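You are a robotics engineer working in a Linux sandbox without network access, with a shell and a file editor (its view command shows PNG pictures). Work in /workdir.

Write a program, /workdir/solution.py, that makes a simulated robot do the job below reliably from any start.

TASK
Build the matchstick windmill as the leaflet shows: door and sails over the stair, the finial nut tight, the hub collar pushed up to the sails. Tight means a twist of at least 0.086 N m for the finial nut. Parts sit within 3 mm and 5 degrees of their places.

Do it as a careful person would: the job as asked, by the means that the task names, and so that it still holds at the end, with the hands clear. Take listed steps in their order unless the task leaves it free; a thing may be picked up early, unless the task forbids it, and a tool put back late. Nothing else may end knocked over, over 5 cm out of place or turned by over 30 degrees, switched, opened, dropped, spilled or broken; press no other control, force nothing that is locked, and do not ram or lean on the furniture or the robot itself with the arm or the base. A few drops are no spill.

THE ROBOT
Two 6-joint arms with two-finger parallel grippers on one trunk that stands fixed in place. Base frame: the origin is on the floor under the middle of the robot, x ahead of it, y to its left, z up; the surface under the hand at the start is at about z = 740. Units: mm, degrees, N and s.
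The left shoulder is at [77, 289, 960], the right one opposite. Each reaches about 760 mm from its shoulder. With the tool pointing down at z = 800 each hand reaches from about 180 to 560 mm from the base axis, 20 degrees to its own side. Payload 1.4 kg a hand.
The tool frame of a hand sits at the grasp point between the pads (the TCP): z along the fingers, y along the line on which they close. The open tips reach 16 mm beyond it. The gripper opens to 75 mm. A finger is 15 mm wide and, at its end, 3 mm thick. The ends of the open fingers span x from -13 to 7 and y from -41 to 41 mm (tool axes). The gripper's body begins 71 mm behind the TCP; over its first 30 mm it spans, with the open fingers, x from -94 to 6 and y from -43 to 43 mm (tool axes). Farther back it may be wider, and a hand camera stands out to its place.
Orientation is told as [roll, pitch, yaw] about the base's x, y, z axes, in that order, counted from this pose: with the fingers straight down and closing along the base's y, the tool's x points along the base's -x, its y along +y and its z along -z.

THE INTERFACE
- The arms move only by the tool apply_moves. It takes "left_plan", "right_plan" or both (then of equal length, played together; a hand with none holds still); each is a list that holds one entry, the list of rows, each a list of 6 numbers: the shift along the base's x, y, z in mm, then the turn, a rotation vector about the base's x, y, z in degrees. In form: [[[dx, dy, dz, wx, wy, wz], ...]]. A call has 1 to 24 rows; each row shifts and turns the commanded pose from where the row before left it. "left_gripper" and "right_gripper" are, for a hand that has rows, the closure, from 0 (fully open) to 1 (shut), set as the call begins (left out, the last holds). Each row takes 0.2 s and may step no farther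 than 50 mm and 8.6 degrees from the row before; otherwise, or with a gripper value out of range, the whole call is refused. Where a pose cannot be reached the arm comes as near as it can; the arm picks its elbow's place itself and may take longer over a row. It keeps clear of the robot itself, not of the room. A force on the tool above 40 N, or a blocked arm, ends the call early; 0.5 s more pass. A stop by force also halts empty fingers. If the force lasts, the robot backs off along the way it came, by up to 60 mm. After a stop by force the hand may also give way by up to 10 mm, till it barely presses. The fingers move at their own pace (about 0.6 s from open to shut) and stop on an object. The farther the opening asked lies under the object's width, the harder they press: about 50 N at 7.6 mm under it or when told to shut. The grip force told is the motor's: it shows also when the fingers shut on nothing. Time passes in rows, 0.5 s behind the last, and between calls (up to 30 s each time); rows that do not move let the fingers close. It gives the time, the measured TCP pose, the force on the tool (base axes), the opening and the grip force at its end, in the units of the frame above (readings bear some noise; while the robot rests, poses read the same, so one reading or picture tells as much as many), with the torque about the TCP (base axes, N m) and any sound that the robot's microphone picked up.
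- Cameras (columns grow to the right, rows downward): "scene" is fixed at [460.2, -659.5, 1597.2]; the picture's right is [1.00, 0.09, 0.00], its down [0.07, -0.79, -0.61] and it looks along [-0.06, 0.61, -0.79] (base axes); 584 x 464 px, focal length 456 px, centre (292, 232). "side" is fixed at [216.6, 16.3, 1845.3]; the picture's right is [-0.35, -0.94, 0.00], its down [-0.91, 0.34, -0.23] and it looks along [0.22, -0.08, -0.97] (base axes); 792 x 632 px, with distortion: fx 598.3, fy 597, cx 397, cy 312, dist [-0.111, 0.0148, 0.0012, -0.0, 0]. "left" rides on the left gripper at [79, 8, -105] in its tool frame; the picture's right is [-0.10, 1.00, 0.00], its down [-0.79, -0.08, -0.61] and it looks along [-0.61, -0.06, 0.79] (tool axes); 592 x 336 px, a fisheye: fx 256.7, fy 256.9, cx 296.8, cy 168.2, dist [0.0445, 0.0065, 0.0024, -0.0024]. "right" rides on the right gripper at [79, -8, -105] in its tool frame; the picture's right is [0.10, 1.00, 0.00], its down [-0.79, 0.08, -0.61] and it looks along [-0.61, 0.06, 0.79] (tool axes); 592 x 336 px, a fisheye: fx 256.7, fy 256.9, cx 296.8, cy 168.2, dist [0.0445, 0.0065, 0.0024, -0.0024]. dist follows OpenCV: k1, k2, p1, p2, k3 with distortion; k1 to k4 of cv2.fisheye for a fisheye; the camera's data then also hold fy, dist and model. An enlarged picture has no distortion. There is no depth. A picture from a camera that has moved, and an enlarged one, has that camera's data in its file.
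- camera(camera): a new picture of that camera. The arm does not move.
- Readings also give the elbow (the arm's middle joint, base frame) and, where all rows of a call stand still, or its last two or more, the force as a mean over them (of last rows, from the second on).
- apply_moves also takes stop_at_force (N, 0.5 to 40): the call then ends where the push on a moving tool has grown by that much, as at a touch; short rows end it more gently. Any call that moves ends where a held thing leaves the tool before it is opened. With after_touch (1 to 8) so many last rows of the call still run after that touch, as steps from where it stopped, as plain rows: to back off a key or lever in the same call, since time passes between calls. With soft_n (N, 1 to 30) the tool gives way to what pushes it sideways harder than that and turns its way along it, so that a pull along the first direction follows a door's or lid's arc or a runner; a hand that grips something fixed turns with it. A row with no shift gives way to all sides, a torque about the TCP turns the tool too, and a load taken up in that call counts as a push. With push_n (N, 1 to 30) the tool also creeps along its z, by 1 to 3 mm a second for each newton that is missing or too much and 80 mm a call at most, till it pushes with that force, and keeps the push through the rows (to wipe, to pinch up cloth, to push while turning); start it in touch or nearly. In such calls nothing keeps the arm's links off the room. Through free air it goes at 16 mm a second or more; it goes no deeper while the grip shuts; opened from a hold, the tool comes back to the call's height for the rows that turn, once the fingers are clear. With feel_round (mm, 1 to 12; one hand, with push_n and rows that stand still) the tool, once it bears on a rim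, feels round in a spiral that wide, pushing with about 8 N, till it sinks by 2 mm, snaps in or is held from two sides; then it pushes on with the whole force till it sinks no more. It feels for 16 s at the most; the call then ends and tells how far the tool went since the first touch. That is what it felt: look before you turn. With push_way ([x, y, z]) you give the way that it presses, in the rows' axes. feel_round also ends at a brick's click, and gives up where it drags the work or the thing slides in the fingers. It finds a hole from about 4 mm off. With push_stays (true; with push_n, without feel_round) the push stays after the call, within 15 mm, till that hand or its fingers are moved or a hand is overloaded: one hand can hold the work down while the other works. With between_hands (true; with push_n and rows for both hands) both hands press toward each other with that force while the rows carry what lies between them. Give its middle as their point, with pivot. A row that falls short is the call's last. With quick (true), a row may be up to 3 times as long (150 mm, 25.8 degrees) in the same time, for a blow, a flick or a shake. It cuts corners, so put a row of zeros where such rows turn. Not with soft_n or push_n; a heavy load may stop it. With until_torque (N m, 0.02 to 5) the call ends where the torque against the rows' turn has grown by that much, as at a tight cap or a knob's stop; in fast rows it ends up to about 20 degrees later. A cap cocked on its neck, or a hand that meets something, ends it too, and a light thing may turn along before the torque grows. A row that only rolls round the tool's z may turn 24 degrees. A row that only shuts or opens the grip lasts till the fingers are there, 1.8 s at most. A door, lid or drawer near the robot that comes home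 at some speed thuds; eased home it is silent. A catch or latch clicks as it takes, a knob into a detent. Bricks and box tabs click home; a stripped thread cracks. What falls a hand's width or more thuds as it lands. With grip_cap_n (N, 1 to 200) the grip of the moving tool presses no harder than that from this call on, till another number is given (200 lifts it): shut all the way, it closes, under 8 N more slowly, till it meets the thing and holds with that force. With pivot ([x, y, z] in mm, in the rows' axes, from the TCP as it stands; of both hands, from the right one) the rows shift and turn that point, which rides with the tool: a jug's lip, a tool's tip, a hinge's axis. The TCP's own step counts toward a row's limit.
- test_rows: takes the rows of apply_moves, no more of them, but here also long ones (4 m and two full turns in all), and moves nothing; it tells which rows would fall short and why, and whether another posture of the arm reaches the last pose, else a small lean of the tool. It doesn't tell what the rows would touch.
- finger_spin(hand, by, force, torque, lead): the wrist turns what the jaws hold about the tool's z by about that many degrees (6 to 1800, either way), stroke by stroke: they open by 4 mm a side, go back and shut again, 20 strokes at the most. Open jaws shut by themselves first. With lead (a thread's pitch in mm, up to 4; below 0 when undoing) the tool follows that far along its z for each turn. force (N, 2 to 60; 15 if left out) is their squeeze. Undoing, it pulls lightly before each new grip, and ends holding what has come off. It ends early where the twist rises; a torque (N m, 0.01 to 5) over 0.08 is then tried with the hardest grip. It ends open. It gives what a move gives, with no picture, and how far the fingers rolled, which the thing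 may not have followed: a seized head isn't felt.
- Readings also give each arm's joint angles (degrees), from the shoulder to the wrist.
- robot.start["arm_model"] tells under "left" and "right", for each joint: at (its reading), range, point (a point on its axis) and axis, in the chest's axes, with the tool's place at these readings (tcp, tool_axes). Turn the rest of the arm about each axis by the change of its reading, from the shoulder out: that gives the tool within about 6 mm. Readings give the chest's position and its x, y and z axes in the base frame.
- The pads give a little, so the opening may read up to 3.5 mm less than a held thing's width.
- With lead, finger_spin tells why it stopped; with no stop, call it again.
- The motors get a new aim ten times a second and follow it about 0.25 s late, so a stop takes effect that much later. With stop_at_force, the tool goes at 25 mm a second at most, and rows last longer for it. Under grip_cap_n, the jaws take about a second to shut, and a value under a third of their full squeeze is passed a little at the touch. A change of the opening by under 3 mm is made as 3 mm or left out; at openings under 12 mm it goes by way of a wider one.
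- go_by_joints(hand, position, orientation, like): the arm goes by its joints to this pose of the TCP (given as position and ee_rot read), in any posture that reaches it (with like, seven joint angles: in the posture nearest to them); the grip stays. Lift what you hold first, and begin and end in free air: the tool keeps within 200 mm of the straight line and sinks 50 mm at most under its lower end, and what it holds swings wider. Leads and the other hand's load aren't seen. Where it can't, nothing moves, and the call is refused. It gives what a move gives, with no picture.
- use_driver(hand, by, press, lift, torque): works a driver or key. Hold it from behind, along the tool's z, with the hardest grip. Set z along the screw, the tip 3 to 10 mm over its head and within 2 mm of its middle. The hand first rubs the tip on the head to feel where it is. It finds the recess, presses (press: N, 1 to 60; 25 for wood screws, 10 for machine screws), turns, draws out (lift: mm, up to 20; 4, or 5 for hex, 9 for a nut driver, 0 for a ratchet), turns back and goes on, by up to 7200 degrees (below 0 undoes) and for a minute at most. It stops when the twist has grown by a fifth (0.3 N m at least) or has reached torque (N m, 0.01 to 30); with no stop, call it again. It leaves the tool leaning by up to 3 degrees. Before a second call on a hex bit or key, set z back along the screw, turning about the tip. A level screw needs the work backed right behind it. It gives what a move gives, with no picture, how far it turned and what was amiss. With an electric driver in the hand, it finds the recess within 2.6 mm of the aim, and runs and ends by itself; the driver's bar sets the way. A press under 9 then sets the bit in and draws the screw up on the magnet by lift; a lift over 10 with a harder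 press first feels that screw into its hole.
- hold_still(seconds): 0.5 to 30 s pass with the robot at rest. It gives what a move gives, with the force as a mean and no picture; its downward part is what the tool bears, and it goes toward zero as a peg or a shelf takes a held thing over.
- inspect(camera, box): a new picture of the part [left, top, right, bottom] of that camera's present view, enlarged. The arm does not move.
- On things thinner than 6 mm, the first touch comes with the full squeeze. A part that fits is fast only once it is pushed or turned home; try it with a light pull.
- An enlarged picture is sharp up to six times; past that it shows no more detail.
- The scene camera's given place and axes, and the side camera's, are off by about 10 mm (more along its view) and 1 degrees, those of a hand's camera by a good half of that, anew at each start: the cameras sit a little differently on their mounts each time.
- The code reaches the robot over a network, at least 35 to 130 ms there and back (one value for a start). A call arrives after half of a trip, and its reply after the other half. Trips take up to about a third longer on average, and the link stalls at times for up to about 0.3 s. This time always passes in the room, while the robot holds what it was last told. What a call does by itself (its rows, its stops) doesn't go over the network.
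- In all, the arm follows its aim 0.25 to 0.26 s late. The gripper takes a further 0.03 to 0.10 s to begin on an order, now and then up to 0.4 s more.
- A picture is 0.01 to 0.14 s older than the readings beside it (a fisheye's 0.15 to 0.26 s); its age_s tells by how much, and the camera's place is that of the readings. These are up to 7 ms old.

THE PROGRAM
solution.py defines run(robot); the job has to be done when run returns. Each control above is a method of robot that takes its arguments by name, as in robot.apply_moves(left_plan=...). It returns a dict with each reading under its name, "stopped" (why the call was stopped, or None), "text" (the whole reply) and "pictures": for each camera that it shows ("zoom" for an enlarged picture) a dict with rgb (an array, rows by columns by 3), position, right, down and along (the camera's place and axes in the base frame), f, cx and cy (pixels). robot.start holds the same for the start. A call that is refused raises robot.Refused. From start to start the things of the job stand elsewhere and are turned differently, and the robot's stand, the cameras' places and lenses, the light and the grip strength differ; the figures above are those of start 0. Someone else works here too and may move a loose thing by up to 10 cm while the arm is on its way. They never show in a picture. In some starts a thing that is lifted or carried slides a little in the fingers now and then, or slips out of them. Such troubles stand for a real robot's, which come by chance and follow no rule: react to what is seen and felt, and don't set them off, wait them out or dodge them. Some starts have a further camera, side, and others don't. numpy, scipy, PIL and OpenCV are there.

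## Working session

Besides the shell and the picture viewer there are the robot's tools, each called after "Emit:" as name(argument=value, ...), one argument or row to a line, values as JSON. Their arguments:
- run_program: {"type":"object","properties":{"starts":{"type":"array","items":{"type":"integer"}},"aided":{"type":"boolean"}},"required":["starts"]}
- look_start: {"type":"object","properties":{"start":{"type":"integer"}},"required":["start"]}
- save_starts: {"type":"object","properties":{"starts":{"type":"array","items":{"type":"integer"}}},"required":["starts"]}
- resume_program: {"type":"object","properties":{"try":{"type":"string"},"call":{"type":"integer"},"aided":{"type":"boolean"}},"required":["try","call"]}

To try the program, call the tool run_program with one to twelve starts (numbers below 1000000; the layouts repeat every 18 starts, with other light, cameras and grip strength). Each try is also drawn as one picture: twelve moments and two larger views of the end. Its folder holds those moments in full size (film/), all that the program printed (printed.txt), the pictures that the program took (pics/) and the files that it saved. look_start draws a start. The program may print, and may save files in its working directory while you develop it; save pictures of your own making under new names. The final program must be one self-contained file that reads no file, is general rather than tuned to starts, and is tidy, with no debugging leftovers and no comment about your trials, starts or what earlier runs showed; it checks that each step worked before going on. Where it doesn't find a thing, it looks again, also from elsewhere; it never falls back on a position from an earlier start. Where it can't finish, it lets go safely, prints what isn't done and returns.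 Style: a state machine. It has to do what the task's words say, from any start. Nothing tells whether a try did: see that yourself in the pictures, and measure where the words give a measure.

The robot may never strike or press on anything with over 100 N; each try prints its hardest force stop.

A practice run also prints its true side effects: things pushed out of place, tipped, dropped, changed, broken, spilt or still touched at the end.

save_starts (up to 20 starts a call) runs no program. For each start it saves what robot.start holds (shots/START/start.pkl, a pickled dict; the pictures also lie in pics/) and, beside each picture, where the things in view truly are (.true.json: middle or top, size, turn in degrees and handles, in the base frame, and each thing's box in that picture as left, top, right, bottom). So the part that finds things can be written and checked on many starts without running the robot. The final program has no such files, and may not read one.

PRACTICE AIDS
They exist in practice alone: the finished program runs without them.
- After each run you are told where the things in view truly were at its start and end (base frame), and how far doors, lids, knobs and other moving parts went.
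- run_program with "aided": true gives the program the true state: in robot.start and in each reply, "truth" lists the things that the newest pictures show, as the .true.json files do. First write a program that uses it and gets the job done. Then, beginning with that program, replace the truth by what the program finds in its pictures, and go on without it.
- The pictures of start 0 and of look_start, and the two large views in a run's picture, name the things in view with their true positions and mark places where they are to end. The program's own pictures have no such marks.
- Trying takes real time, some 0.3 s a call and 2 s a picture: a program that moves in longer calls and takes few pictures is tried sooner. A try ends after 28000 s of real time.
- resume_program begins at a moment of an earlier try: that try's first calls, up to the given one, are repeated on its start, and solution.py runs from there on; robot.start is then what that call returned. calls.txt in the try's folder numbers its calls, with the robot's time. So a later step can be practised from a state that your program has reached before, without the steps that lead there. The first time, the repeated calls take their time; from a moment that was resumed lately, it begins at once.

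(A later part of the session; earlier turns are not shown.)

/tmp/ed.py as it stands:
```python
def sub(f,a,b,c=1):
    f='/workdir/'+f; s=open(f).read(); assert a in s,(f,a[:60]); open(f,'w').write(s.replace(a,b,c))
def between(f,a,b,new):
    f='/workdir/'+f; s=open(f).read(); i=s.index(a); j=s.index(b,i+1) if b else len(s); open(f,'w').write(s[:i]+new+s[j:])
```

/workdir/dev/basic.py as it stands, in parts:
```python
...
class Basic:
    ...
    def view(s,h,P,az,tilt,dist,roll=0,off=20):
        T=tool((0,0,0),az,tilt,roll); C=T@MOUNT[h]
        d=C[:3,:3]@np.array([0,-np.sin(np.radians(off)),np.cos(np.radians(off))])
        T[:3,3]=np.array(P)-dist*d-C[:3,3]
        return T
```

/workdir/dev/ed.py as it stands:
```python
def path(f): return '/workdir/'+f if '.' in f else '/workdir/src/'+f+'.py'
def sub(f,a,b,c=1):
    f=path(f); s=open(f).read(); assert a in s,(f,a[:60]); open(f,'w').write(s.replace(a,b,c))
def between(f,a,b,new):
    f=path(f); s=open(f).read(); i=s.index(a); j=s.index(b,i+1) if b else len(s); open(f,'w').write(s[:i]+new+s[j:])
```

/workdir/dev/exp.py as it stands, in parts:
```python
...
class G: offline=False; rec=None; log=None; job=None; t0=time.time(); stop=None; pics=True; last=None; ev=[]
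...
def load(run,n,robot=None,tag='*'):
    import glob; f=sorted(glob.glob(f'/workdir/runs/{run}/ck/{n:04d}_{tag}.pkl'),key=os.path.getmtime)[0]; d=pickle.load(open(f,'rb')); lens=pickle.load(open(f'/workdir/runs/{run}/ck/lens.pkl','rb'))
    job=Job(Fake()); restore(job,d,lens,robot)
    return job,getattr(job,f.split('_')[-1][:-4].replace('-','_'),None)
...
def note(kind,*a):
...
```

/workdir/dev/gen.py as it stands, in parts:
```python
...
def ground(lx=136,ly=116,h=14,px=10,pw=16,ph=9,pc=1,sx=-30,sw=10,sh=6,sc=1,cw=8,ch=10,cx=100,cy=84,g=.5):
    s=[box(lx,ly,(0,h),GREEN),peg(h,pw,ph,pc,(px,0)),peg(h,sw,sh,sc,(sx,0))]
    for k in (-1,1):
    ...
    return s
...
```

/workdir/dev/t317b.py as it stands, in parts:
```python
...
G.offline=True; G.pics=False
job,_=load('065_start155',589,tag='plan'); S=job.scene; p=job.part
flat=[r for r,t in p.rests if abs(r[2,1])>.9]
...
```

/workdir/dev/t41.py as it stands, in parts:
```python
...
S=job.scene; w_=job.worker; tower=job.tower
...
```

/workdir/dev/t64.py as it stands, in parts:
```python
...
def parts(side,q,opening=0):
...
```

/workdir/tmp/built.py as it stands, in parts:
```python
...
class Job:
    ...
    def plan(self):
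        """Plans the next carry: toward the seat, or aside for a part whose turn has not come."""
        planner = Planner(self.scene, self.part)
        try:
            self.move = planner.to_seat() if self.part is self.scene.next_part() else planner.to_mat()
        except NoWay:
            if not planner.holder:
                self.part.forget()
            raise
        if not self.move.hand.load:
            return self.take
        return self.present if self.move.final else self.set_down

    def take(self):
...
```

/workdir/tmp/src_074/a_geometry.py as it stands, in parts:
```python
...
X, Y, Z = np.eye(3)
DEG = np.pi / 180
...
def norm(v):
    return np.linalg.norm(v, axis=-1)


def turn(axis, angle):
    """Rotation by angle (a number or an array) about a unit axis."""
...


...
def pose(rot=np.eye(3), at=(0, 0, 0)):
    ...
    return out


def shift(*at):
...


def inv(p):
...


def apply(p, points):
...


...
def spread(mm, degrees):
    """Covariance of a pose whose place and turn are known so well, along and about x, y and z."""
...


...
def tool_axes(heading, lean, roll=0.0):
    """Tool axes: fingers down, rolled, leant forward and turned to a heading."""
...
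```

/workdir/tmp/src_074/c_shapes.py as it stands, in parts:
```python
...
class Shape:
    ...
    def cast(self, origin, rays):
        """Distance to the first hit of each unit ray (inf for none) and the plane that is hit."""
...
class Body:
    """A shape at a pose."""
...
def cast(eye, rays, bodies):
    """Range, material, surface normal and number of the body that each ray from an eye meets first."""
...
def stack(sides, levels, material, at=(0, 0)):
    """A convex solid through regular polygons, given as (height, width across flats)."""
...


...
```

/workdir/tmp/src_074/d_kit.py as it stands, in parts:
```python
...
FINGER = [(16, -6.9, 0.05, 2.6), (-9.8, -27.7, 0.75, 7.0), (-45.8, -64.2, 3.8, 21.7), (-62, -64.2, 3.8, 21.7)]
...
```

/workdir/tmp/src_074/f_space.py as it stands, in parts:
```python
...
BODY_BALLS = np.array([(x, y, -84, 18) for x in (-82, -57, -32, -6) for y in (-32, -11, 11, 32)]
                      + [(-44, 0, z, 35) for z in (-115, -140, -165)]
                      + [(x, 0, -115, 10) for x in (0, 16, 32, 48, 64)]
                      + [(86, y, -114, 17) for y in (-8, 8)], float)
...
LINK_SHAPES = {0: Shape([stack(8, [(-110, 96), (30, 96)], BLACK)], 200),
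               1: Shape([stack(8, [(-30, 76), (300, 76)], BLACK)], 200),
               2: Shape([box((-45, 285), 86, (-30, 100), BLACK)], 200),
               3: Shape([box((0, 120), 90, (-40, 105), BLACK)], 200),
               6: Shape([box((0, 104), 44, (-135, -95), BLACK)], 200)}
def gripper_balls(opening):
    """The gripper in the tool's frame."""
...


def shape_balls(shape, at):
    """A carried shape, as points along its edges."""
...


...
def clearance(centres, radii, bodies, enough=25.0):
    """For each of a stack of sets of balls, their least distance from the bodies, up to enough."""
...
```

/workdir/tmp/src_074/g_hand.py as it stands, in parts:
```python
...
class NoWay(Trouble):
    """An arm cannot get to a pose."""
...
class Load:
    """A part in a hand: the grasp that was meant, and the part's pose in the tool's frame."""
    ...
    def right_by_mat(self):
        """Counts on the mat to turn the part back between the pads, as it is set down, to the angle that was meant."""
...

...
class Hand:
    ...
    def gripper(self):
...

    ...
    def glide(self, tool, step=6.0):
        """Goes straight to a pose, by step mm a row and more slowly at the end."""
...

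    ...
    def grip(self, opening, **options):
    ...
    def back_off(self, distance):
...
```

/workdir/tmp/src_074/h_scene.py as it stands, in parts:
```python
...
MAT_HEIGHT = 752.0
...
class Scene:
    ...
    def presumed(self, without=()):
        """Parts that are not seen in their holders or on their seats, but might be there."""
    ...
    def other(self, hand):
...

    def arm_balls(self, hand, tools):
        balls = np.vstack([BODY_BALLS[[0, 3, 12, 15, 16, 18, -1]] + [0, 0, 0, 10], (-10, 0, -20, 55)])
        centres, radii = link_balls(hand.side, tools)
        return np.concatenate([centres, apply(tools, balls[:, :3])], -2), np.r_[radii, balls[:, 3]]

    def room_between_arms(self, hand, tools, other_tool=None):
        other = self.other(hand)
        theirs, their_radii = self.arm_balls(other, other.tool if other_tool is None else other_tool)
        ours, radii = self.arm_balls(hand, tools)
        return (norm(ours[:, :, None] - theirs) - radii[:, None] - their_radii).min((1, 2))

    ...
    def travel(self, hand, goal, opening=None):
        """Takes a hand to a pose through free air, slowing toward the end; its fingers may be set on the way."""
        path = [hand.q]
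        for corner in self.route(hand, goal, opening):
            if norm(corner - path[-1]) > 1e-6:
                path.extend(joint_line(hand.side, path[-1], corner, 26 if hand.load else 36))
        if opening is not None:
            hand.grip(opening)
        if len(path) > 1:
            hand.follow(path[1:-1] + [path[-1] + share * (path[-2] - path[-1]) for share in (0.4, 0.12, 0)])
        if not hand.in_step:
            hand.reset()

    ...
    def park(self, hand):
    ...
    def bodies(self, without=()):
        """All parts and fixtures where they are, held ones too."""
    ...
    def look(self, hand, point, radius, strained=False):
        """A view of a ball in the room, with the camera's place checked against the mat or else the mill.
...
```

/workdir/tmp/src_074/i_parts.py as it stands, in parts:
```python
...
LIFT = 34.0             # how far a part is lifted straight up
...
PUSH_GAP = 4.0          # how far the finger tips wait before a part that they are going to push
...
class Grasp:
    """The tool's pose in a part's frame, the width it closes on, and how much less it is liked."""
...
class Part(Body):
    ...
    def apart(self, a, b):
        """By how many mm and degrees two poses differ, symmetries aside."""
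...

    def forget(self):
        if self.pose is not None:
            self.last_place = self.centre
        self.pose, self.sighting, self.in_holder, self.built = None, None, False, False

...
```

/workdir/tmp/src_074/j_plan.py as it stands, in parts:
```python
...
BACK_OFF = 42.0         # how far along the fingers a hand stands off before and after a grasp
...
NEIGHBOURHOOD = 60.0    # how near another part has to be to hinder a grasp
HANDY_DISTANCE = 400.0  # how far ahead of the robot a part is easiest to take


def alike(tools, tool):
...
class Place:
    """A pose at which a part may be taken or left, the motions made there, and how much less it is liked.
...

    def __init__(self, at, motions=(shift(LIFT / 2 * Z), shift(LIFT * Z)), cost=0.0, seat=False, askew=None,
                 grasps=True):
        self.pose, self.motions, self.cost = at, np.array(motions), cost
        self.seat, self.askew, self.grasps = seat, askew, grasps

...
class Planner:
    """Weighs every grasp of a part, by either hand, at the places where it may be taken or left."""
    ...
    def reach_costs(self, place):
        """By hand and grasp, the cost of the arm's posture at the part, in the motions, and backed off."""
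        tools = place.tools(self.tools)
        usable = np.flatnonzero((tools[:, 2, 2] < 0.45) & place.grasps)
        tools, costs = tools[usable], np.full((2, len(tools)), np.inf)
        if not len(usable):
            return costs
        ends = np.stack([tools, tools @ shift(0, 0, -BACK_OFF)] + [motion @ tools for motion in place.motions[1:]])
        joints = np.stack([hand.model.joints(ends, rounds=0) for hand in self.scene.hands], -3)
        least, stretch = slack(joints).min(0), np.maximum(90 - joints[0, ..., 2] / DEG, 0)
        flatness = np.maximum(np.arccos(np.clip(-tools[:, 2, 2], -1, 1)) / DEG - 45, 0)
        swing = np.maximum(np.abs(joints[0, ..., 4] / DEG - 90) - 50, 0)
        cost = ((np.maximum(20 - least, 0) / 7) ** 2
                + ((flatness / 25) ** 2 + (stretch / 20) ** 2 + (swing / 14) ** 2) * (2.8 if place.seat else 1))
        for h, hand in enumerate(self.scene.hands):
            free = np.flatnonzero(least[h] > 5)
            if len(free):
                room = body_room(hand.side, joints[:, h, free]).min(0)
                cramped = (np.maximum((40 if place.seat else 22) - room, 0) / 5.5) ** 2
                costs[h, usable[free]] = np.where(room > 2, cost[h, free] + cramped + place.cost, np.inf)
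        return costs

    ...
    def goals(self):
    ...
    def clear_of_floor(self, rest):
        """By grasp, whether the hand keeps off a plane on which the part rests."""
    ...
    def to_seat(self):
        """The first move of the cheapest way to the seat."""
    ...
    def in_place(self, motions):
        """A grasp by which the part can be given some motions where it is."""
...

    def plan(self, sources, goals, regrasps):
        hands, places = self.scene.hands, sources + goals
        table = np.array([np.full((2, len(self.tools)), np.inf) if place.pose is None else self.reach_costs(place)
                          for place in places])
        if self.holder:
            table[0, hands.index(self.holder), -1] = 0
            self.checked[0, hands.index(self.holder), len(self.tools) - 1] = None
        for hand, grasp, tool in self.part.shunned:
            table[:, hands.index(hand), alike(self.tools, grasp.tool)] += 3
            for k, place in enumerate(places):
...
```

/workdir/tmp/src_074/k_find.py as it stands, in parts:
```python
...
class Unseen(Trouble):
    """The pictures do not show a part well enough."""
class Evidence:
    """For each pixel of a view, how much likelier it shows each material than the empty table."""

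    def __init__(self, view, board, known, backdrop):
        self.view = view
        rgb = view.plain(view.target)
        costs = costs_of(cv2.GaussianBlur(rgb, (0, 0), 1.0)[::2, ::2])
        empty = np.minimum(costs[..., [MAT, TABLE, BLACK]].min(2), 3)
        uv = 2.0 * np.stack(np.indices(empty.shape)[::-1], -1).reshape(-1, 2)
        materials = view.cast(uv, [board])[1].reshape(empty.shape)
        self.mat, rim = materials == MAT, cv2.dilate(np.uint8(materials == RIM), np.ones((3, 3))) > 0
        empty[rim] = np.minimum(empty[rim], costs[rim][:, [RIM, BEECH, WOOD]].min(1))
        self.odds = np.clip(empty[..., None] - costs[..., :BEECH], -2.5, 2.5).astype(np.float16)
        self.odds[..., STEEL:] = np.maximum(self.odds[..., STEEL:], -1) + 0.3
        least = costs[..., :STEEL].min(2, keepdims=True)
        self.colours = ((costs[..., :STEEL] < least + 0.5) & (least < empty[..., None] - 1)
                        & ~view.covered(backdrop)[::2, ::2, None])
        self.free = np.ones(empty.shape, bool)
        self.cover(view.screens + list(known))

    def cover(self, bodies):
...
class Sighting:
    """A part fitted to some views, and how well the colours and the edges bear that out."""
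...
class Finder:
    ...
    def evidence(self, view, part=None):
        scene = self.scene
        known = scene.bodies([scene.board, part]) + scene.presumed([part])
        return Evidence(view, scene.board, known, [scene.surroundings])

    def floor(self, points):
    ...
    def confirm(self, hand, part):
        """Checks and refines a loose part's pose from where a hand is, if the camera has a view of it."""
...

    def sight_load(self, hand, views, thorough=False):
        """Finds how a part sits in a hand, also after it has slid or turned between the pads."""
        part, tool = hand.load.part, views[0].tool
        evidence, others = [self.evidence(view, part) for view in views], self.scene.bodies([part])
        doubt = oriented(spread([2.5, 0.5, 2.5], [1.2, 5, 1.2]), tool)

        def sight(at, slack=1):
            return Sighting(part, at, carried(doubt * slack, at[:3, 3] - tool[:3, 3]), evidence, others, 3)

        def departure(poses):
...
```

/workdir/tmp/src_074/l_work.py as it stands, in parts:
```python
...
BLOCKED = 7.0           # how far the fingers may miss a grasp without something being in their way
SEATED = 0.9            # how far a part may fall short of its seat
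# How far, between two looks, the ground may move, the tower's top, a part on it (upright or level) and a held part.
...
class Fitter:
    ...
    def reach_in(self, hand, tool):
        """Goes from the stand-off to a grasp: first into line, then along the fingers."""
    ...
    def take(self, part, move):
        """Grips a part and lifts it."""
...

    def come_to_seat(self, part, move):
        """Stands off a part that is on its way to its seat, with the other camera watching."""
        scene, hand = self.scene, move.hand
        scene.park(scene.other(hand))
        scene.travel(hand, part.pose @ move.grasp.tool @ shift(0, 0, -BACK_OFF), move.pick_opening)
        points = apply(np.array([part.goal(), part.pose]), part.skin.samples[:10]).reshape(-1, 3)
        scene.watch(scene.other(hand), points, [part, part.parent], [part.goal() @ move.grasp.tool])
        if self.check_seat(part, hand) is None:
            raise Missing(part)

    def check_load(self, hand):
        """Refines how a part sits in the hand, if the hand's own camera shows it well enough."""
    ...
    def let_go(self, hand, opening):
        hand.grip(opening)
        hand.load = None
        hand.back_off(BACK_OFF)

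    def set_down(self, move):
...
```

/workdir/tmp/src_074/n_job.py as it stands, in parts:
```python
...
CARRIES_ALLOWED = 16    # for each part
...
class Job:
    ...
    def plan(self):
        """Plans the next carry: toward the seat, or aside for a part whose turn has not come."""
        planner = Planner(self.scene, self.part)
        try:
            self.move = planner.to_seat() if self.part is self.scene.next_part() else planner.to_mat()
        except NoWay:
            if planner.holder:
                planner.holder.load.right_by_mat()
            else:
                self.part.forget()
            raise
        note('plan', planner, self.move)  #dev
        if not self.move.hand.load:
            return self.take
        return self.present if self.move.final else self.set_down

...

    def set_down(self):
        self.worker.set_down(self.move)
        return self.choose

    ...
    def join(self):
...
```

```bash
cd /workdir/dev; export OMP_NUM_THREADS=1 OPENBLAS_NUM_THREADS=1; cat > e75.py <<'E'
from ed import *
# scene
sub('h_scene','''    def arm_balls(self, hand, tools):
        balls = np.vstack([BODY_BALLS[[0, 3, 12, 15, 16, 18, -1]] + [0, 0, 0, 10], (-10, 0, -20, 55)])
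''','''    def arm_balls(self, hand, tools, fingers):
        balls = np.vstack([BODY_BALLS[[0, 3, 12, 15, 16, 18, -1]] + [0, 0, 0, 10]] + [(-10, 0, -20, 55)] * fingers)
''')
sub('h_scene','def room_between_arms(self, hand, tools, other_tool=None):','def room_between_arms(self, hand, tools, other_tool=None, fingers=True):')
sub('h_scene','other.tool if other_tool is None else other_tool)','other.tool if other_tool is None else other_tool, fingers)')
sub('h_scene','ours, radii = self.arm_balls(hand, tools)','ours, radii = self.arm_balls(hand, tools, fingers)')
# parts
sub('i_parts','''    def forget(self):
''','''    def presses(self):
        """Ways to put the shut finger tips on top of a part as it lies."""
        top = self.centre + (100 - min(cast(self.centre + 100 * Z, -Z[None], [self])[0][0], 100)) * Z
        return [Grasp(inv(self.pose) @ pose(tool_axes(heading * DEG, lean * DEG), top + PUSH_GAP * Z)
                      @ shift(-6 * np.sign(lean), 0, -FINGER[0][0]), 0.0, abs(lean) / 20, [0.0])
                for heading in range(0, 360, 20) for lean in (-36, -18, 0, 18, 36, 48)]

    def forget(self):
''')
# planner
sub('j_plan','''        tools = place.tools(self.tools)
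        usable =''','''        return self.posture_costs(place.tools(self.tools), place)

    def posture_costs(self, tools, place):
        usable =''')
sub('j_plan','''    def __init__(self, at, motions=(shift(LIFT / 2 * Z), shift(LIFT * Z)), cost=0.0, seat=False, askew=None,
                 grasps=True):''','''    def __init__(self, at, motions=(shift(LIFT / 2 * Z), shift(LIFT * Z)), cost=0.0, seat=False, askew=None,
                 grasps=True):''')
sub('j_plan','''    def plan(self, sources, goals, regrasps):
''','''    def to_air(self, at=None):
        """A grasp by which the part can be lifted, from where it is or from some other pose."""
        place = Place(self.part.pose if at is None else at)
        return self.plan([place], [place], 0)

    def drag(self):
        """The move by which the finger tips slide a part to where there is room to grip it."""
        part, obstacles = self.part, self.scene.obstacles([self.part])
        outline = shape_balls(part.shape, shift(2 * Z) @ part.pose)[:, :3]
        for distance in (16, 32, 60):
            steps = distance * turn(Z, np.arange(0, 360, 20) * DEG)[:, 0]
            ways = outline + np.linspace(0, steps, 7)[:, :, None]
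            rooms = np.array([clearance(way, np.zeros(len(outline)), obstacles) for way in ways])
            ends = clearance(ways[-1] + 15 * Z, np.zeros(len(outline)), obstacles)
            for k in np.argsort(-ends):
                if rooms[:, k].min() > min(rooms[0, k], 0) - 1:
                    with contextlib.suppress(NoWay):
                        end = self.to_air(shift(steps[k]) @ part.pose).target
                        planner = Planner(self.scene, part, grasps=part.presses())
                        move = planner.in_place([shift(steps[k] / 2), shift(steps[k])])
                        move.target = end
                        return move
        raise NoWay(f"no hand can get at the {part.name}")

    def plan(self, sources, goals, regrasps):
''')
open(path('j_plan'),'a').write('''

class Handover(Planner):
    """Plans where the hand that holds a part offers it in the air, and how the other takes it on from there."""

    def __init__(self, scene, part):
        super().__init__(scene, part)
        self.giver, self.holder, self.offers = self.holder, None, []

    def clear_of_giver(self, grasp):
        balls, ways = gripper_balls(grasp.openings[0]), grasp.tool @ shift(np.outer([0, -20, -BACK_OFF], Z))
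        giver = [Body(shape, self.tools[-1]) for shape in (self.giver.gripper().shape, LINK_SHAPES[6])]
        return clearance(apply(ways, balls[:, :3]), balls[:, 3], giver, 8).min() > 4

    def sources(self):
        scene, giver = self.scene, self.giver
        aside, heading, lean, roll = np.stack(np.meshgrid(range(-160, 161, 80), *map(np.radians, (
            range(-90, 91, 30), range(15, 76, 20), range(-90, 91, 30))))).reshape(4, -1)
        tools = pose(tool_axes(heading, lean, roll), MEETING_POINT + np.outer(aside, Y))
        costs = self.posture_costs(tools, Place(None))[scene.hands.index(giver)]
        tools, costs = tools[costs < 4], costs[costs < 4]
        free = scene.room(giver, tools) > 22
        clear = np.array([self.clear_of_giver(grasp) for grasp in self.grasps])
        self.offers = [Place(tool @ giver.load.pose, cost=cost, grasps=clear)
                       for tool, cost in zip(tools[free], costs[free])]
        if not self.offers:
            raise NoWay(f"there is no room to hand the {self.part.name} over")
        return self.offers

    def reach_costs(self, place):
        costs = super().reach_costs(place)
        if place in self.offers:
            taker, offered = self.scene.other(self.giver), place.tools(self.tools[-1])
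            costs[self.scene.hands.index(self.giver)] = np.inf
            able = np.isfinite(costs).any(0)
            if able.any():
                room = self.scene.room_between_arms(taker, place.tools(self.tools[able]), offered, fingers=False)
                costs[:, able] += np.where(room > 15, (np.maximum(60 - room, 0) / 15) ** 2, np.inf)
        return costs
''')
sub('j_plan','''is easiest to take
''','''is easiest to take
MEETING_POINT = np.array([340.0, 0.0, MAT_HEIGHT + 170])
''')
# finder
sub('k_find','''    def __init__(self, view, board, known, backdrop):''','''    def __init__(self, view, floors, known, backdrop):''')
sub('k_find','''        materials = view.cast(uv, [board])[1].reshape(empty.shape)
        self.mat, rim = materials == MAT, cv2.dilate(np.uint8(materials == RIM), np.ones((3, 3))) > 0
        empty[rim] = np.minimum(empty[rim], costs[rim][:, [RIM, BEECH, WOOD]].min(1))
''','''        materials = view.cast(uv, floors)[1].reshape(empty.shape)
        self.mat = materials == MAT
        for shades, blur in (([RIM, BEECH, WOOD], 3), ([BEECH, WOOD, BROWN], 5), ([GREEN], 5)):
            own = cv2.dilate(np.uint8(materials == shades[0]), np.ones((blur, blur))) > 0
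            empty[own] = np.minimum(empty[own], costs[own][:, shades].min(1))
''')
sub('k_find','''        scene = self.scene
        known = scene.bodies([scene.board, part]) + scene.presumed([part])
        return Evidence(view, scene.board, known, [scene.surroundings])
''','''        """What a view tells of loose parts. One that has been in a hand may also have fallen onto the ground."""
        scene = self.scene
        floors = [scene.board, scene.ground] if part and part.handled else [scene.board]
        return Evidence(view, floors, scene.bodies(floors + [part]) + scene.presumed([part]), [scene.surroundings])
''')
sub('k_find','''    def sight_load(self, hand, views, thorough=False):
''','''    def sight_offer(self, hand, part):
        """Finds from a hand's camera where the other hand holds a part."""
        evidence = [self.evidence(self.scene.look(hand, part.centre, part.shape.radius + 25), part)]
        best = max((Sighting(part, shift(step) @ part.pose, spread(3, 3), evidence, self.scene.bodies([part]), 4)
                    for step in 4 * np.array([0 * X, X, -X, Y, -Y, Z, -Z])), key=lambda s: s.merit)
        note('confirm', part, best)  #dev
        if not (best.good or best.sharp) or np.greater(part.apart(best.pose, part.pose), (12, 15)).any():
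            raise Unseen(f"the {part.name} is not seen where it is offered")
        part.pose = best.pose

    def sight_load(self, hand, views, thorough=False):
''')
# work
sub('l_work','''    def come_to_seat(self, part, move):
''','''    def drag(self, part, move):
        """Slides a part along with the finger tips on top of it."""
        scene, hand, tool = self.scene, move.hand, move.grasp.tool
        step = (move.target - move.source)[:3, 3]
        scene.park(scene.other(hand))
        scene.travel(hand, part.pose @ tool @ shift(0, 0, -BACK_OFF), move.pick_opening)
        self.finder.confirm(hand, part)
        self.reach_in(hand, part.pose @ tool)
        pressed = shift(-(PUSH_GAP + DRAG_PRESS) * Z) @ part.pose @ tool
        hand.glide(pressed, 2)
        hand.glide(shift(step) @ pressed, 2)
        hand.back_off(BACK_OFF)
        part.pose = shift(step) @ part.pose
        part.forget()

    def hand_over(self, part, move):
        """Offers the held part in the air, grips it with the other hand, and lets go with the first."""
        scene, taker, giver = self.scene, move.hand, self.scene.other(move.hand)
        scene.park(taker)
        scene.travel(giver, move.source @ inv(giver.load.pose))
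        self.check_load(giver)
        part.pose = giver.tool @ giver.load.pose
        scene.travel(taker, part.pose @ move.grasp.tool @ shift(0, 0, -2 * BACK_OFF), move.pick_opening)
        taker.glide(part.pose @ move.grasp.tool @ shift(0, 0, -BACK_OFF))
        self.finder.sight_offer(taker, part)
        self.grip(part, move, part.pose @ move.grasp.tool)
        self.let_go(giver, giver.opening + 14)
        taker.back_off(BACK_OFF)
        scene.park(giver)
        self.check_load(taker)

    def come_to_seat(self, part, move):
''')
sub('l_work','''SEATED = 0.9 ''','''DRAG_PRESS = 4.0        # how far under a part's top the finger tips aim, to drag it
SEATED = 0.9 ''')
sub('l_work','''        hand.grip(opening)
        hand.load = None
''','''        hand.load = None
        hand.grip(opening)
''')
# job
sub('n_job','''            if planner.holder:
                planner.holder.load.right_by_mat()
            else:
                self.part.forget()
            raise
''','''            if not planner.holder:
                return self.get_hold
            if planner.holder.load.to_be_righted:
                return self.hand_over
            planner.holder.load.right_by_mat()
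            raise
''')
sub('n_job','''    def set_down(self):
''','''    def get_hold(self):
        """Takes a part by any grasp when none leads to its seat; if there is none at all, drags it into the open."""
        try:
            self.move = Planner(self.scene, self.part).to_air()
        except NoWay:
            return self.drag
        state = self.take()
        return self.hand_over if state == self.plan else state

    def drag(self):
        self.carries[self.part] += 1
        if self.carries[self.part] > CARRIES_ALLOWED:
            return self.give_up
        try:
            self.move = Planner(self.scene, self.part).drag()
        except NoWay:
            self.part.forget()
            raise
        self.worker.drag(self.part, self.move)
        return self.choose

    def hand_over(self):
        planner = Handover(self.scene, self.part)
        self.move = planner.to_seat()
        note('plan', planner, self.move)  #dev
        self.worker.hand_over(self.part, self.move)
        return self.plan

    def set_down(self):
''')
E
python3 e75.py; cat > t317c.py <<'E'
from exp import *
G.offline=True; G.pics=False
job,_=load('065_start155',589,tag='plan'); S=job.scene; p=job.part
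flat=[r for r,t in p.rests if abs(r[2,1])>.9]
p.holder=None; p.in_holder=False; p.handled=True
off=S.board.pose[:3,3]-[474,230,752]
for r in flat:
  for yaw in range(0,360,120):
    for h in S.hands: h.load=None
    p.pose=pose(turn(Z,yaw*DEG),np.array([350,147,752])+off)@r
    t=time.time(); pl=Planner(S,p); m=pl.to_air(); g=m.grasp
    print('up',r[2,1].round(),'z dir',p.pose[:2,2].round(1),m.hand.name,p.grasps.index(g),g.tool[:3,2],g.tool[:3,0],'%.1f'%pl.cost,end=' -> ')
    m.hand.load=Load(p,g,inv(g.tool)); m.hand.opening=33
    pl=Handover(S,p)
    try:
        m=pl.to_seat(); T=m.source@g.tool; U=m.source@m.grasp.tool
        print('%.1f'%pl.cost,''.join('LR'[h]+str(pl.grasps[g].width) for _,h,g in pl.legs),len(pl.offers),pl.offers[0].grasps.sum(),'at',T[:3,3],'giver z',T[:3,2],'taker z',U[:3,2],'in vane',m.grasp.tool[:3,2],'%.1fs'%(time.time()-t))
    except NoWay as e: print(e,pl.offers[0].grasps.sum(),'%.1fs'%(time.time()-t))
E
python3 t317c.py
```

```text
up -1.0 z dir [0. 1.] left 191 [-0.  1. -0.] [-0.  0.  1.] 10.6 -> no hand can take the tail vane to its place 25 1.6s
up -1.0 z dir [-0.9 -0.5] left 191 [-0.  1. -0.] [-0.  0.  1.] 10.6 -> no hand can take the tail vane to its place 25 1.6s
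up -1.0 z dir [ 0.9 -0.5] left 150 [0. 1. 0.] [ 0.  0. -1.] 11.6 -> no hand can take the tail vane to its place 24 1.7s
up 1.0 z dir [ 0. -1.] left 176 [ 0. -1.  0.] [ 0. -0. -1.] 11.6 -> no hand can take the tail vane to its place 29 1.7s
up 1.0 z dir [0.9 0.5] left 176 [ 0. -1.  0.] [ 0. -0. -1.] 11.6 -> no hand can take the tail vane to its place 29 1.7s
up 1.0 z dir [-0.9  0.5] left 163 [-0. -1. -0.] [-0. -0.  1.] 11.6 -> no hand can take the tail vane to its place 29 1.6s
```

```bash
cd /workdir/dev; export OMP_NUM_THREADS=1 OPENBLAS_NUM_THREADS=1; cat > t317d.py <<'E'
from exp import *
G.offline=True; G.pics=False
job,_=load('065_start155',589,tag='plan'); S=job.scene; p=job.part
p.holder=None; p.in_holder=False; p.handled=True
for hi,gi in ((0,191),(1,150)):
    for h in S.hands: h.load=None
    g=p.grasps[gi]; h=S.hands[hi]; h.load=Load(p,g,inv(g.tool)); h.opening=33
    pl=Handover(S,p); src=pl.sources(); print(len(src))
    A=np.array([Planner.reach_costs(pl,s)[1-hi] for s in src]); B=np.array([pl.reach_costs(s)[1-hi] for s in src])
    go=pl.reach_costs(pl.goals()[0]); fl=[pl.clear_of_floor(r) for r,_ in p.rests]
    for k in np.flatnonzero(src[0].grasps):
        T=pl.tools[k]; b=B[:,k].argmin()
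        print(k,pl.grasps[k].width,'z',T[:3,2],'x',T[:3,0],'tip',apply(T,(0,0,16)),'%.1f %.1f'%(A[:,k].min(),B[:,k].min()),pl.room(S.hands[1-hi],pl.grasps[k],src[b]),go[:,k],[int(f[k]) for f in fl])
E
python3 t317d.py
```

```text
452
159 34 z [-0.  -0.2 -1. ] x [-0.  -1.   0.2] tip [ 9.5  3.5 26.5] inf inf (inf, None) [inf inf] [0, 0, 0, 0, 0]
160 34 z [-0.  -0.5 -0.9] x [-0.  -0.9  0.5] tip [ 9.5  2.5 28.5] inf inf (inf, None) [inf inf] [0, 0, 0, 0, 0]
161 34 z [-0.  -0.9 -0.3] x [-0.  -0.3  0.9] tip [ 9.5 -0.5 32.5] inf inf (inf, None) [inf inf] [0, 0, 1, 0, 0]
162 34 z [-0.  -1.  -0.2] x [-0.  -0.2  1. ] tip [ 9.5 -1.5 32.5] inf inf (inf, None) [inf inf] [0, 0, 1, 0, 0]
163 34 z [-0. -1. -0.] x [-0. -0.  1.] tip [ 9.5 -2.5 32.5] inf inf (inf, None) [inf inf] [0, 0, 1, 0, 0]
164 34 z [-0.  -1.   0.2] x [0.  0.2 1. ] tip [ 9.5 -1.5 35.5] inf inf (inf, None) [inf inf] [0, 0, 1, 0, 0]
165 34 z [-0.  -0.9  0.3] x [0.  0.3 0.9] tip [ 9.5  0.5 38.5] 5.3 5.3 (np.float64(0.0), 50) [inf inf] [0, 0, 1, 0, 0]
166 34 z [-0.  -0.9  0.5] x [0.  0.5 0.9] tip [ 9.5  1.5 39.5] 3.6 3.6 (np.float64(0.0), 50) [inf inf] [0, 0, 1, 0, 0]
167 34 z [-0.  -0.8  0.6] x [0.  0.6 0.8] tip [ 9.5  2.5 40.5] 2.5 2.5 (np.float64(0.0), 50) [inf inf] [0, 0, 1, 0, 0]
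168 34 z [-0.  -0.6  0.8] x [0.  0.8 0.6] tip [ 9.5  2.5 42.5] 1.6 1.8 (np.float64(0.0), 50) [inf inf] [0, 0, 0, 0, 0]
169 34 z [-0.  -0.5  0.9] x [0.  0.9 0.5] tip [ 9.5  3.5 41.5] 0.8 4.1 (np.float64(0.0), 50) [inf inf] [0, 0, 0, 0, 0]
170 34 z [-0.  -0.3  0.9] x [0.  0.9 0.3] tip [ 9.5  4.5 41.5] 0.3 inf (inf, None) [inf inf] [0, 0, 0, 0, 0]
172 34 z [ 0.  -0.2  1. ] x [ 0.  -1.  -0.2] tip [ 9.5  3.5 39.5] 0.2 8.7 (np.float64(0.0), 50) [inf inf] [0, 0, 0, 0, 0]
173 34 z [ 0.  -0.5  0.9] x [ 0.  -0.9 -0.5] tip [ 9.5  2.5 37.5] 1.4 1.4 (np.float64(0.0), 50) [inf inf] [0, 0, 0, 0, 0]
174 34 z [ 0.  -0.9  0.3] x [ 0.  -0.3 -0.9] tip [ 9.5 -0.5 33.5] inf inf (inf, None) [inf inf] [0, 0, 1, 0, 0]
175 34 z [ 0.  -1.   0.2] x [ 0.  -0.2 -1. ] tip [ 9.5 -1.5 32.5] inf inf (inf, None) [inf inf] [0, 0, 1, 0, 0]
176 34 z [ 0. -1.  0.] x [ 0. -0. -1.] tip [ 9.5 -2.5 31.5] inf inf (inf, None) [inf inf] [0, 0, 1, 0, 0]
177 34 z [ 0.  -1.  -0.2] x [-0.   0.2 -1. ] tip [ 9.5 -1.5 30.5] inf inf (inf, None) [inf inf] [0, 0, 1, 0, 0]
178 34 z [ 0.  -0.9 -0.3] x [-0.   0.3 -0.9] tip [ 9.5  0.5 27.5] inf inf (inf, None) [inf inf] [0, 0, 1, 0, 0]
179 34 z [ 0.  -0.9 -0.5] x [-0.   0.5 -0.9] tip [ 9.5  1.5 26.5] inf inf (inf, None) [inf inf] [0, 0, 1, 0, 0]
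180 34 z [ 0.  -0.8 -0.6] x [-0.   0.6 -0.8] tip [ 9.5  2.5 25.5] inf inf (inf, None) [inf inf] [0, 0, 1, 0, 0]
181 34 z [ 0.  -0.6 -0.8] x [-0.   0.8 -0.6] tip [ 9.5  2.5 21.5] inf inf (inf, None) [inf inf] [0, 0, 0, 0, 0]
182 34 z [ 0.  -0.5 -0.9] x [-0.   0.9 -0.5] tip [ 9.5  3.5 21.5] inf inf (inf, None) [inf inf] [0, 0, 0, 0, 0]
183 34 z [ 0.  -0.3 -0.9] x [-0.   0.9 -0.3] tip [ 9.5  4.5 21.5] inf inf (inf, None) [inf inf] [0, 0, 0, 0, 0]
184 34 z [ 0.  -0.2 -1. ] x [-0.   1.  -0.2] tip [ 9.5  4.5 21.5] inf inf (inf, None) [inf inf] [0, 0, 0, 0, 0]
448
159 34 z [-0.  -0.2 -1. ] x [-0.  -1.   0.2] tip [ 9.5  3.5 26.5] 0.2 8.0 (np.float64(0.0), 50) [inf inf] [0, 0, 0, 0, 0]
160 34 z [-0.  -0.5 -0.9] x [-0.  -0.9  0.5] tip [ 9.5  2.5 28.5] 1.4 1.4 (np.float64(0.0), 50) [inf inf] [0, 0, 0, 0, 0]
161 34 z [-0.  -0.9 -0.3] x [-0.  -0.3  0.9] tip [ 9.5 -0.5 32.5] inf inf (inf, None) [inf inf] [0, 0, 1, 0, 0]
162 34 z [-0.  -1.  -0.2] x [-0.  -0.2  1. ] tip [ 9.5 -1.5 32.5] inf inf (inf, None) [inf inf] [0, 0, 1, 0, 0]
163 34 z [-0. -1. -0.] x [-0. -0.  1.] tip [ 9.5 -2.5 32.5] inf inf (inf, None) [inf inf] [0, 0, 1, 0, 0]
164 34 z [-0.  -1.   0.2] x [0.  0.2 1. ] tip [ 9.5 -1.5 35.5] inf inf (inf, None) [inf inf] [0, 0, 1, 0, 0]
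165 34 z [-0.  -0.9  0.3] x [0.  0.3 0.9] tip [ 9.5  0.5 38.5] inf inf (inf, None) [inf inf] [0, 0, 1, 0, 0]
166 34 z [-0.  -0.9  0.5] x [0.  0.5 0.9] tip [ 9.5  1.5 39.5] inf inf (inf, None) [inf inf] [0, 0, 1, 0, 0]
167 34 z [-0.  -0.8  0.6] x [0.  0.6 0.8] tip [ 9.5  2.5 40.5] inf inf (inf, None) [inf inf] [0, 0, 1, 0, 0]
168 34 z [-0.  -0.6  0.8] x [0.  0.8 0.6] tip [ 9.5  2.5 42.5] inf inf (inf, None) [inf inf] [0, 0, 0, 0, 0]
169 34 z [-0.  -0.5  0.9] x [0.  0.9 0.5] tip [ 9.5  3.5 41.5] inf inf (inf, None) [inf inf] [0, 0, 0, 0, 0]
170 34 z [-0.  -0.3  0.9] x [0.  0.9 0.3] tip [ 9.5  4.5 41.5] inf inf (inf, None) [inf inf] [0, 0, 0, 0, 0]
172 34 z [ 0.  -0.2  1. ] x [ 0.  -1.  -0.2] tip [ 9.5  3.5 39.5] inf inf (inf, None) [inf inf] [0, 0, 0, 0, 0]
173 34 z [ 0.  -0.5  0.9] x [ 0.  -0.9 -0.5] tip [ 9.5  2.5 37.5] inf inf (inf, None) [inf inf] [0, 0, 0, 0, 0]
174 34 z [ 0.  -0.9  0.3] x [ 0.  -0.3 -0.9] tip [ 9.5 -0.5 33.5] inf inf (inf, None) [inf inf] [0, 0, 1, 0, 0]
175 34 z [ 0.  -1.   0.2] x [ 0.  -0.2 -1. ] tip [ 9.5 -1.5 32.5] inf inf (inf, None) [inf inf] [0, 0, 1, 0, 0]
176 34 z [ 0. -1.  0.] x [ 0. -0. -1.] tip [ 9.5 -2.5 31.5] inf inf (inf, None) [inf inf] [0, 0, 1, 0, 0]
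177 34 z [ 0.  -1.  -0.2] x [-0.   0.2 -1. ] tip [ 9.5 -1.5 30.5] inf inf (inf, None) [inf inf] [0, 0, 1, 0, 0]
178 34 z [ 0.  -0.9 -0.3] x [-0.   0.3 -0.9] tip [ 9.5  0.5 27.5] 5.9 5.9 (np.float64(0.0), 50) [inf inf] [0, 0, 1, 0, 0]
179 34 z [ 0.  -0.9 -0.5] x [-0.   0.5 -0.9] tip [ 9.5  1.5 26.5] 4.0 4.0 (np.float64(0.0), 50) [inf inf] [0, 0, 1, 0, 0]
180 34 z [ 0.  -0.8 -0.6] x [-0.   0.6 -0.8] tip [ 9.5  2.5 25.5] 2.3 2.3 (np.float64(0.0), 50) [inf inf] [0, 0, 1, 0, 0]
181 34 z [ 0.  -0.6 -0.8] x [-0.   0.8 -0.6] tip [ 9.5  2.5 21.5] 1.6 1.9 (np.float64(0.0), 50) [inf inf] [0, 0, 0, 0, 0]
182 34 z [ 0.  -0.5 -0.9] x [-0.   0.9 -0.5] tip [ 9.5  3.5 21.5] 0.8 4.3 (np.float64(0.0), 50) [inf inf] [0, 0, 0, 0, 0]
183 34 z [ 0.  -0.3 -0.9] x [-0.   0.9 -0.3] tip [ 9.5  4.5 21.5] 0.3 inf (inf, None) [inf inf] [0, 0, 0, 0, 0]
```

```bash
cd /workdir/dev; export OMP_NUM_THREADS=1 OPENBLAS_NUM_THREADS=1; cat > e76.py <<'E'
from ed import *
between('j_plan','''    def __init__(self, scene, part):
        super().__init__(scene, part)
        self.giver''','''    def sources(self):
        scene, giver''','''    def __init__(self, scene, giver):
        self.giver, self.offers = giver, []
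        part = giver.load.part
        self.spares = [spare for grasp in part.grasps for spare in self.beside_giver(grasp)]
        super().__init__(scene, part, grasps=self.spares + part.grasps)
        self.holder = None

    def beside_giver(self, grasp):
        """The grasp, drawn back and aside until it keeps clear of the giver's fingers, if the pads still cover."""
        load, balls = self.giver.load, gripper_balls(grasp.openings[0])
        steps = np.array(list(itertools.product(range(-9, 10, 3), [0], range(0, -19, -3))))
        covers = load.part.shape.distance(apply(grasp.tool @ shift(steps), PAD_CORNERS).reshape(-1, 3)) < 0
        steps = steps[covers.reshape(len(steps), -1).all(1)]
        if len(steps):
            giver = [Body(shape, inv(load.pose)) for shape in (self.giver.gripper().shape, LINK_SHAPES[6])]
            rooms = clearance(apply(grasp.tool @ shift(steps), balls[:, :3]), balls[:, 3], giver, 7)
            costs = 7 - rooms + norm(steps) / 6
            if rooms[costs.argmin()] > 3:
                yield Grasp(grasp.tool @ shift(steps[costs.argmin()]), grasp.width, grasp.cost + costs.min(),
                            grasp.openings)

''')
sub('j_plan','''        clear = np.array([self.clear_of_giver(grasp) for grasp in self.grasps])
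        self.offers = [Place(tool @ giver.load.pose, cost=cost, grasps=clear)
''','''        self.offers = [Place(tool @ giver.load.pose, cost=cost, grasps=np.arange(len(self.tools)) < len(self.spares))
''')
sub('j_plan','''MEETING_POINT = np.array([340.0, 0.0, MAT_HEIGHT + 170])
''','''MEETING_POINT = np.array([340.0, 0.0, MAT_HEIGHT + 170])
PAD_CORNERS = np.array([(x, 0, z) for x in (-5, 4) for z in (7, 15)])
''')
sub('n_job','planner = Handover(self.scene, self.part)','planner = Handover(self.scene, next(hand for hand in self.scene.hands if hand.load))')
E
python3 e76.py; sed -i 's/Handover(S,p)/Handover(S,m.hand)/; s/,.in vane.,m.grasp.tool\[:3,2\],/,"in vane",m.grasp.tool[:3,2],apply(m.grasp.tool,(0,0,16)),"c%.1f"%m.grasp.cost,/' t317c.py; python3 t317c.py
```

```text
up -1.0 z dir [0. 1.] left 191 [-0.  1. -0.] [-0.  0.  1.] 10.6 -> 29.7 R5L5 452 41 at [340. 160. 922.] giver z [ 0.4 -0.7 -0.6] taker z [ 0.7  0.6 -0.3] in vane [ 0.3  0.  -0.9] [15.9  0.  35.9] c5.9 2.1s
up -1.0 z dir [-0.9 -0.5] left 191 [-0.  1. -0.] [-0.  0.  1.] 10.6 -> 29.7 R5L5 452 41 at [340. 160. 922.] giver z [ 0.4 -0.7 -0.6] taker z [ 0.7  0.6 -0.3] in vane [ 0.3  0.  -0.9] [15.9  0.  35.9] c5.9 2.1s
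up -1.0 z dir [ 0.9 -0.5] left 150 [0. 1. 0.] [ 0.  0. -1.] 11.6 -> 37.2 R5L5 452 37 at [340.  -0. 922.] giver z [ 0.  -0.6 -0.8] taker z [ 0.   0.8 -0.6] in vane [-0. -0. -1.] [16.5  0.  37.5] c8.1 2.2s
up 1.0 z dir [ 0. -1.] left 176 [ 0. -1.  0.] [ 0. -0. -1.] 11.6 -> no hand can take the tail vane to its place 34 2.1s
up 1.0 z dir [0.9 0.5] left 176 [ 0. -1.  0.] [ 0. -0. -1.] 11.6 -> no hand can take the tail vane to its place 34 2.0s
up 1.0 z dir [-0.9  0.5] left 163 [-0. -1. -0.] [-0. -0.  1.] 11.6 -> 49.6 R5L5 452 38 at [340. 160. 922.] giver z [ 0.1 -0.2 -1. ] taker z [ 0.9  0.5 -0. ] in vane [-0. -0. -1.] [14.5 -0.  31.5] c4.4 2.1s
```

```bash
cd /workdir/dev; export OMP_NUM_THREADS=1 OPENBLAS_NUM_THREADS=1; cat > e77.py <<'E'
from ed import *
between('j_plan','''        load, balls = self.giver.load, gripper_balls(grasp.openings[0])''','''        covers = load''','''        load, opening = self.giver.load, min(grasp.openings[0], grasp.width + 11)
        balls, steps = gripper_balls(opening), np.array(list(itertools.product(range(-12, 13, 2), [0], range(-20, 1, 2))))
''')
sub('j_plan','''grasp.cost + costs.min(),
                            grasp.openings)''','''grasp.cost + costs.min(), [opening])''')
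sub('j_plan','for x in (-5, 4) for z in (7, 15)','for x in (-4, 3) for z in (8, 15)')
E
python3 e77.py; cat > t317e.py <<'E'
from exp import *
G.offline=True; G.pics=False
job,_=load('065_start155',589,tag='plan'); S=job.scene; p=job.part
p.holder=None; p.in_holder=False; p.handled=True
for hi,gi in itertools.product((0,1),(150,148,191,193,176,174,163,165)):
    for h in S.hands: h.load=None
    g=p.grasps[gi]; h=S.hands[hi]; h.load=Load(p,g,inv(g.tool)); h.opening=33; t=time.time()
    pl=Handover(S,h); print(h.name,gi,g.tool[:3,2],g.tool[:3,0],end=' -> ')
    try:
        m=pl.to_seat(); T=m.source@g.tool; U=m.source@m.grasp.tool
        print('%.1f'%pl.cost,''.join('LR'[h]+str(pl.grasps[g].width) for _,h,g in pl.legs),len(pl.spares),'y',T[1,3].round(),'giver z',T[:3,2],'taker z',U[:3,2],"in vane",m.grasp.tool[:3,2],apply(m.grasp.tool,(0,0,16)),"c%.1f"%m.grasp.cost,'%.1fs'%(time.time()-t))
    except NoWay as e: print(e,len(pl.spares),'%.1fs'%(time.time()-t))
E
python3 t317e.py
```

```text
left 150 [0. 1. 0.] [ 0.  0. -1.] -> 37.9 R5L5 55 y -0.0 giver z [ 0.  -0.6 -0.8] taker z [ 0.   0.8 -0.6] in vane [-0. -0. -1.] [15.5  0.  37.5] c6.5 4.4s
left 148 [0.  0.9 0.3] [ 0.   0.3 -0.9] -> 30.2 R5L5 54 y -0.0 giver z [ 0.  -0.8 -0.6] taker z [ 0.   0.8 -0.6] in vane [-0. -0. -1.] [13.5  0.  35.5] c5.3 3.7s
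left 191 [-0.  1. -0.] [-0.  0.  1.] -> 32.4 R5L5 52 y 160.0 giver z [ 0.4 -0.7 -0.6] taker z [ 0.7  0.6 -0.3] in vane [ 0.3  0.  -0.9] [16.1  0.  38.1] c6.0 4.3s
left 193 [-0.   0.9  0.3] [ 0.  -0.3  0.9] -> 34.9 R5L5 33 y -0.0 giver z [ 0.7 -0.4 -0.6] taker z [ 0.   1.  -0.1] in vane [ 0.3  0.  -0.9] [16.1  0.  38.1] c6.8 3.1s
left 176 [ 0. -1.  0.] [ 0. -0. -1.] -> 40.2 R5L5 54 y 80.0 giver z [ 0.  -0.6 -0.8] taker z [ 0.5  0.7 -0.5] in vane [-0. -0. -1.] [15.5  0.  37.5] c7.3 3.4s
left 174 [ 0.  -0.9  0.3] [ 0.  -0.3 -0.9] -> 32.0 R5L5 54 y 0.0 giver z [ 0.  -0.8 -0.6] taker z [-0.1  0.8 -0.6] in vane [ 0.3 -0.  -0.9] [10.7 -0.  36.9] c5.0 4.0s
left 163 [-0. -1. -0.] [-0. -0.  1.] -> 53.2 R5L5 52 y 160.0 giver z [ 0.   0.3 -1. ] taker z [1.  0.2 0. ] in vane [ 0.3  0.  -0.9] [15.6 -0.  36.4] c6.3 3.4s
left 165 [-0.  -0.9  0.3] [0.  0.3 0.9] -> 39.4 R5L5 30 y -160.0 giver z [ 0.  -1.  -0.3] taker z [-0.3  0.4 -0.9] in vane [ 0.9 -0.  -0.3] [22.3  0.  41.9] c8.0 3.1s
right 150 [0. 1. 0.] [ 0.  0. -1.] -> 39.4 L5L5 55 y -160.0 giver z [ 0.   0.6 -0.8] taker z [ 0.5 -0.7 -0.5] in vane [-0. -0. -1.] [15.5  0.  37.5] c6.5 4.1s
right 148 [0.  0.9 0.3] [ 0.   0.3 -0.9] -> 9.2 L5 54 y -80.0 giver z [ 0.   0.8 -0.6] taker z [ 0.2 -0.8 -0.6] in vane [ 0.6 -0.  -0.8] [15.1  0.  35.7] c5.4 2.4s
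right 191 [-0.  1. -0.] [-0.  0.  1.] -> no hand can take the tail vane to its place 52 2.8s
right 193 [-0.   0.9  0.3] [ 0.  -0.3  0.9] -> 37.0 L5L5 33 y 80.0 giver z [ 0.   1.  -0.3] taker z [-0.3 -0.4 -0.9] in vane [ 0.9 -0.  -0.3] [21.6  0.  40.1] c7.8 3.2s
right 176 [ 0. -1.  0.] [ 0. -0. -1.] -> 39.4 L5L5 54 y -160.0 giver z [ 0.   0.6 -0.8] taker z [ 0.  -0.8 -0.6] in vane [-0. -0. -1.] [15.5  0.  37.5] c7.3 4.1s
right 174 [ 0.  -0.9  0.3] [ 0.  -0.3 -0.9] -> 10.7 L5 54 y 160.0 giver z [ 0.8  0.5 -0.3] taker z [-0.  -0.8 -0.6] in vane [ 0.6 -0.  -0.8] [15.1  0.  35.7] c5.4 2.0s
right 163 [-0. -1. -0.] [-0. -0.  1.] -> 7.9 L5 52 y -160.0 giver z [ 0.   0.6 -0.8] taker z [ 0.8 -0.5 -0.4] in vane [ 0.6 -0.  -0.8] [13.6  0.  34.4] c4.1 2.1s
right 165 [-0.  -0.9  0.3] [0.  0.3 0.9] -> 9.8 L5 30 y 160.0 giver z [ 0.8  0.5 -0.3] taker z [-0.  -0.8 -0.6] in vane [ 0.6 -0.  -0.8] [14.9  0.  32.9] c5.2 1.8s
```

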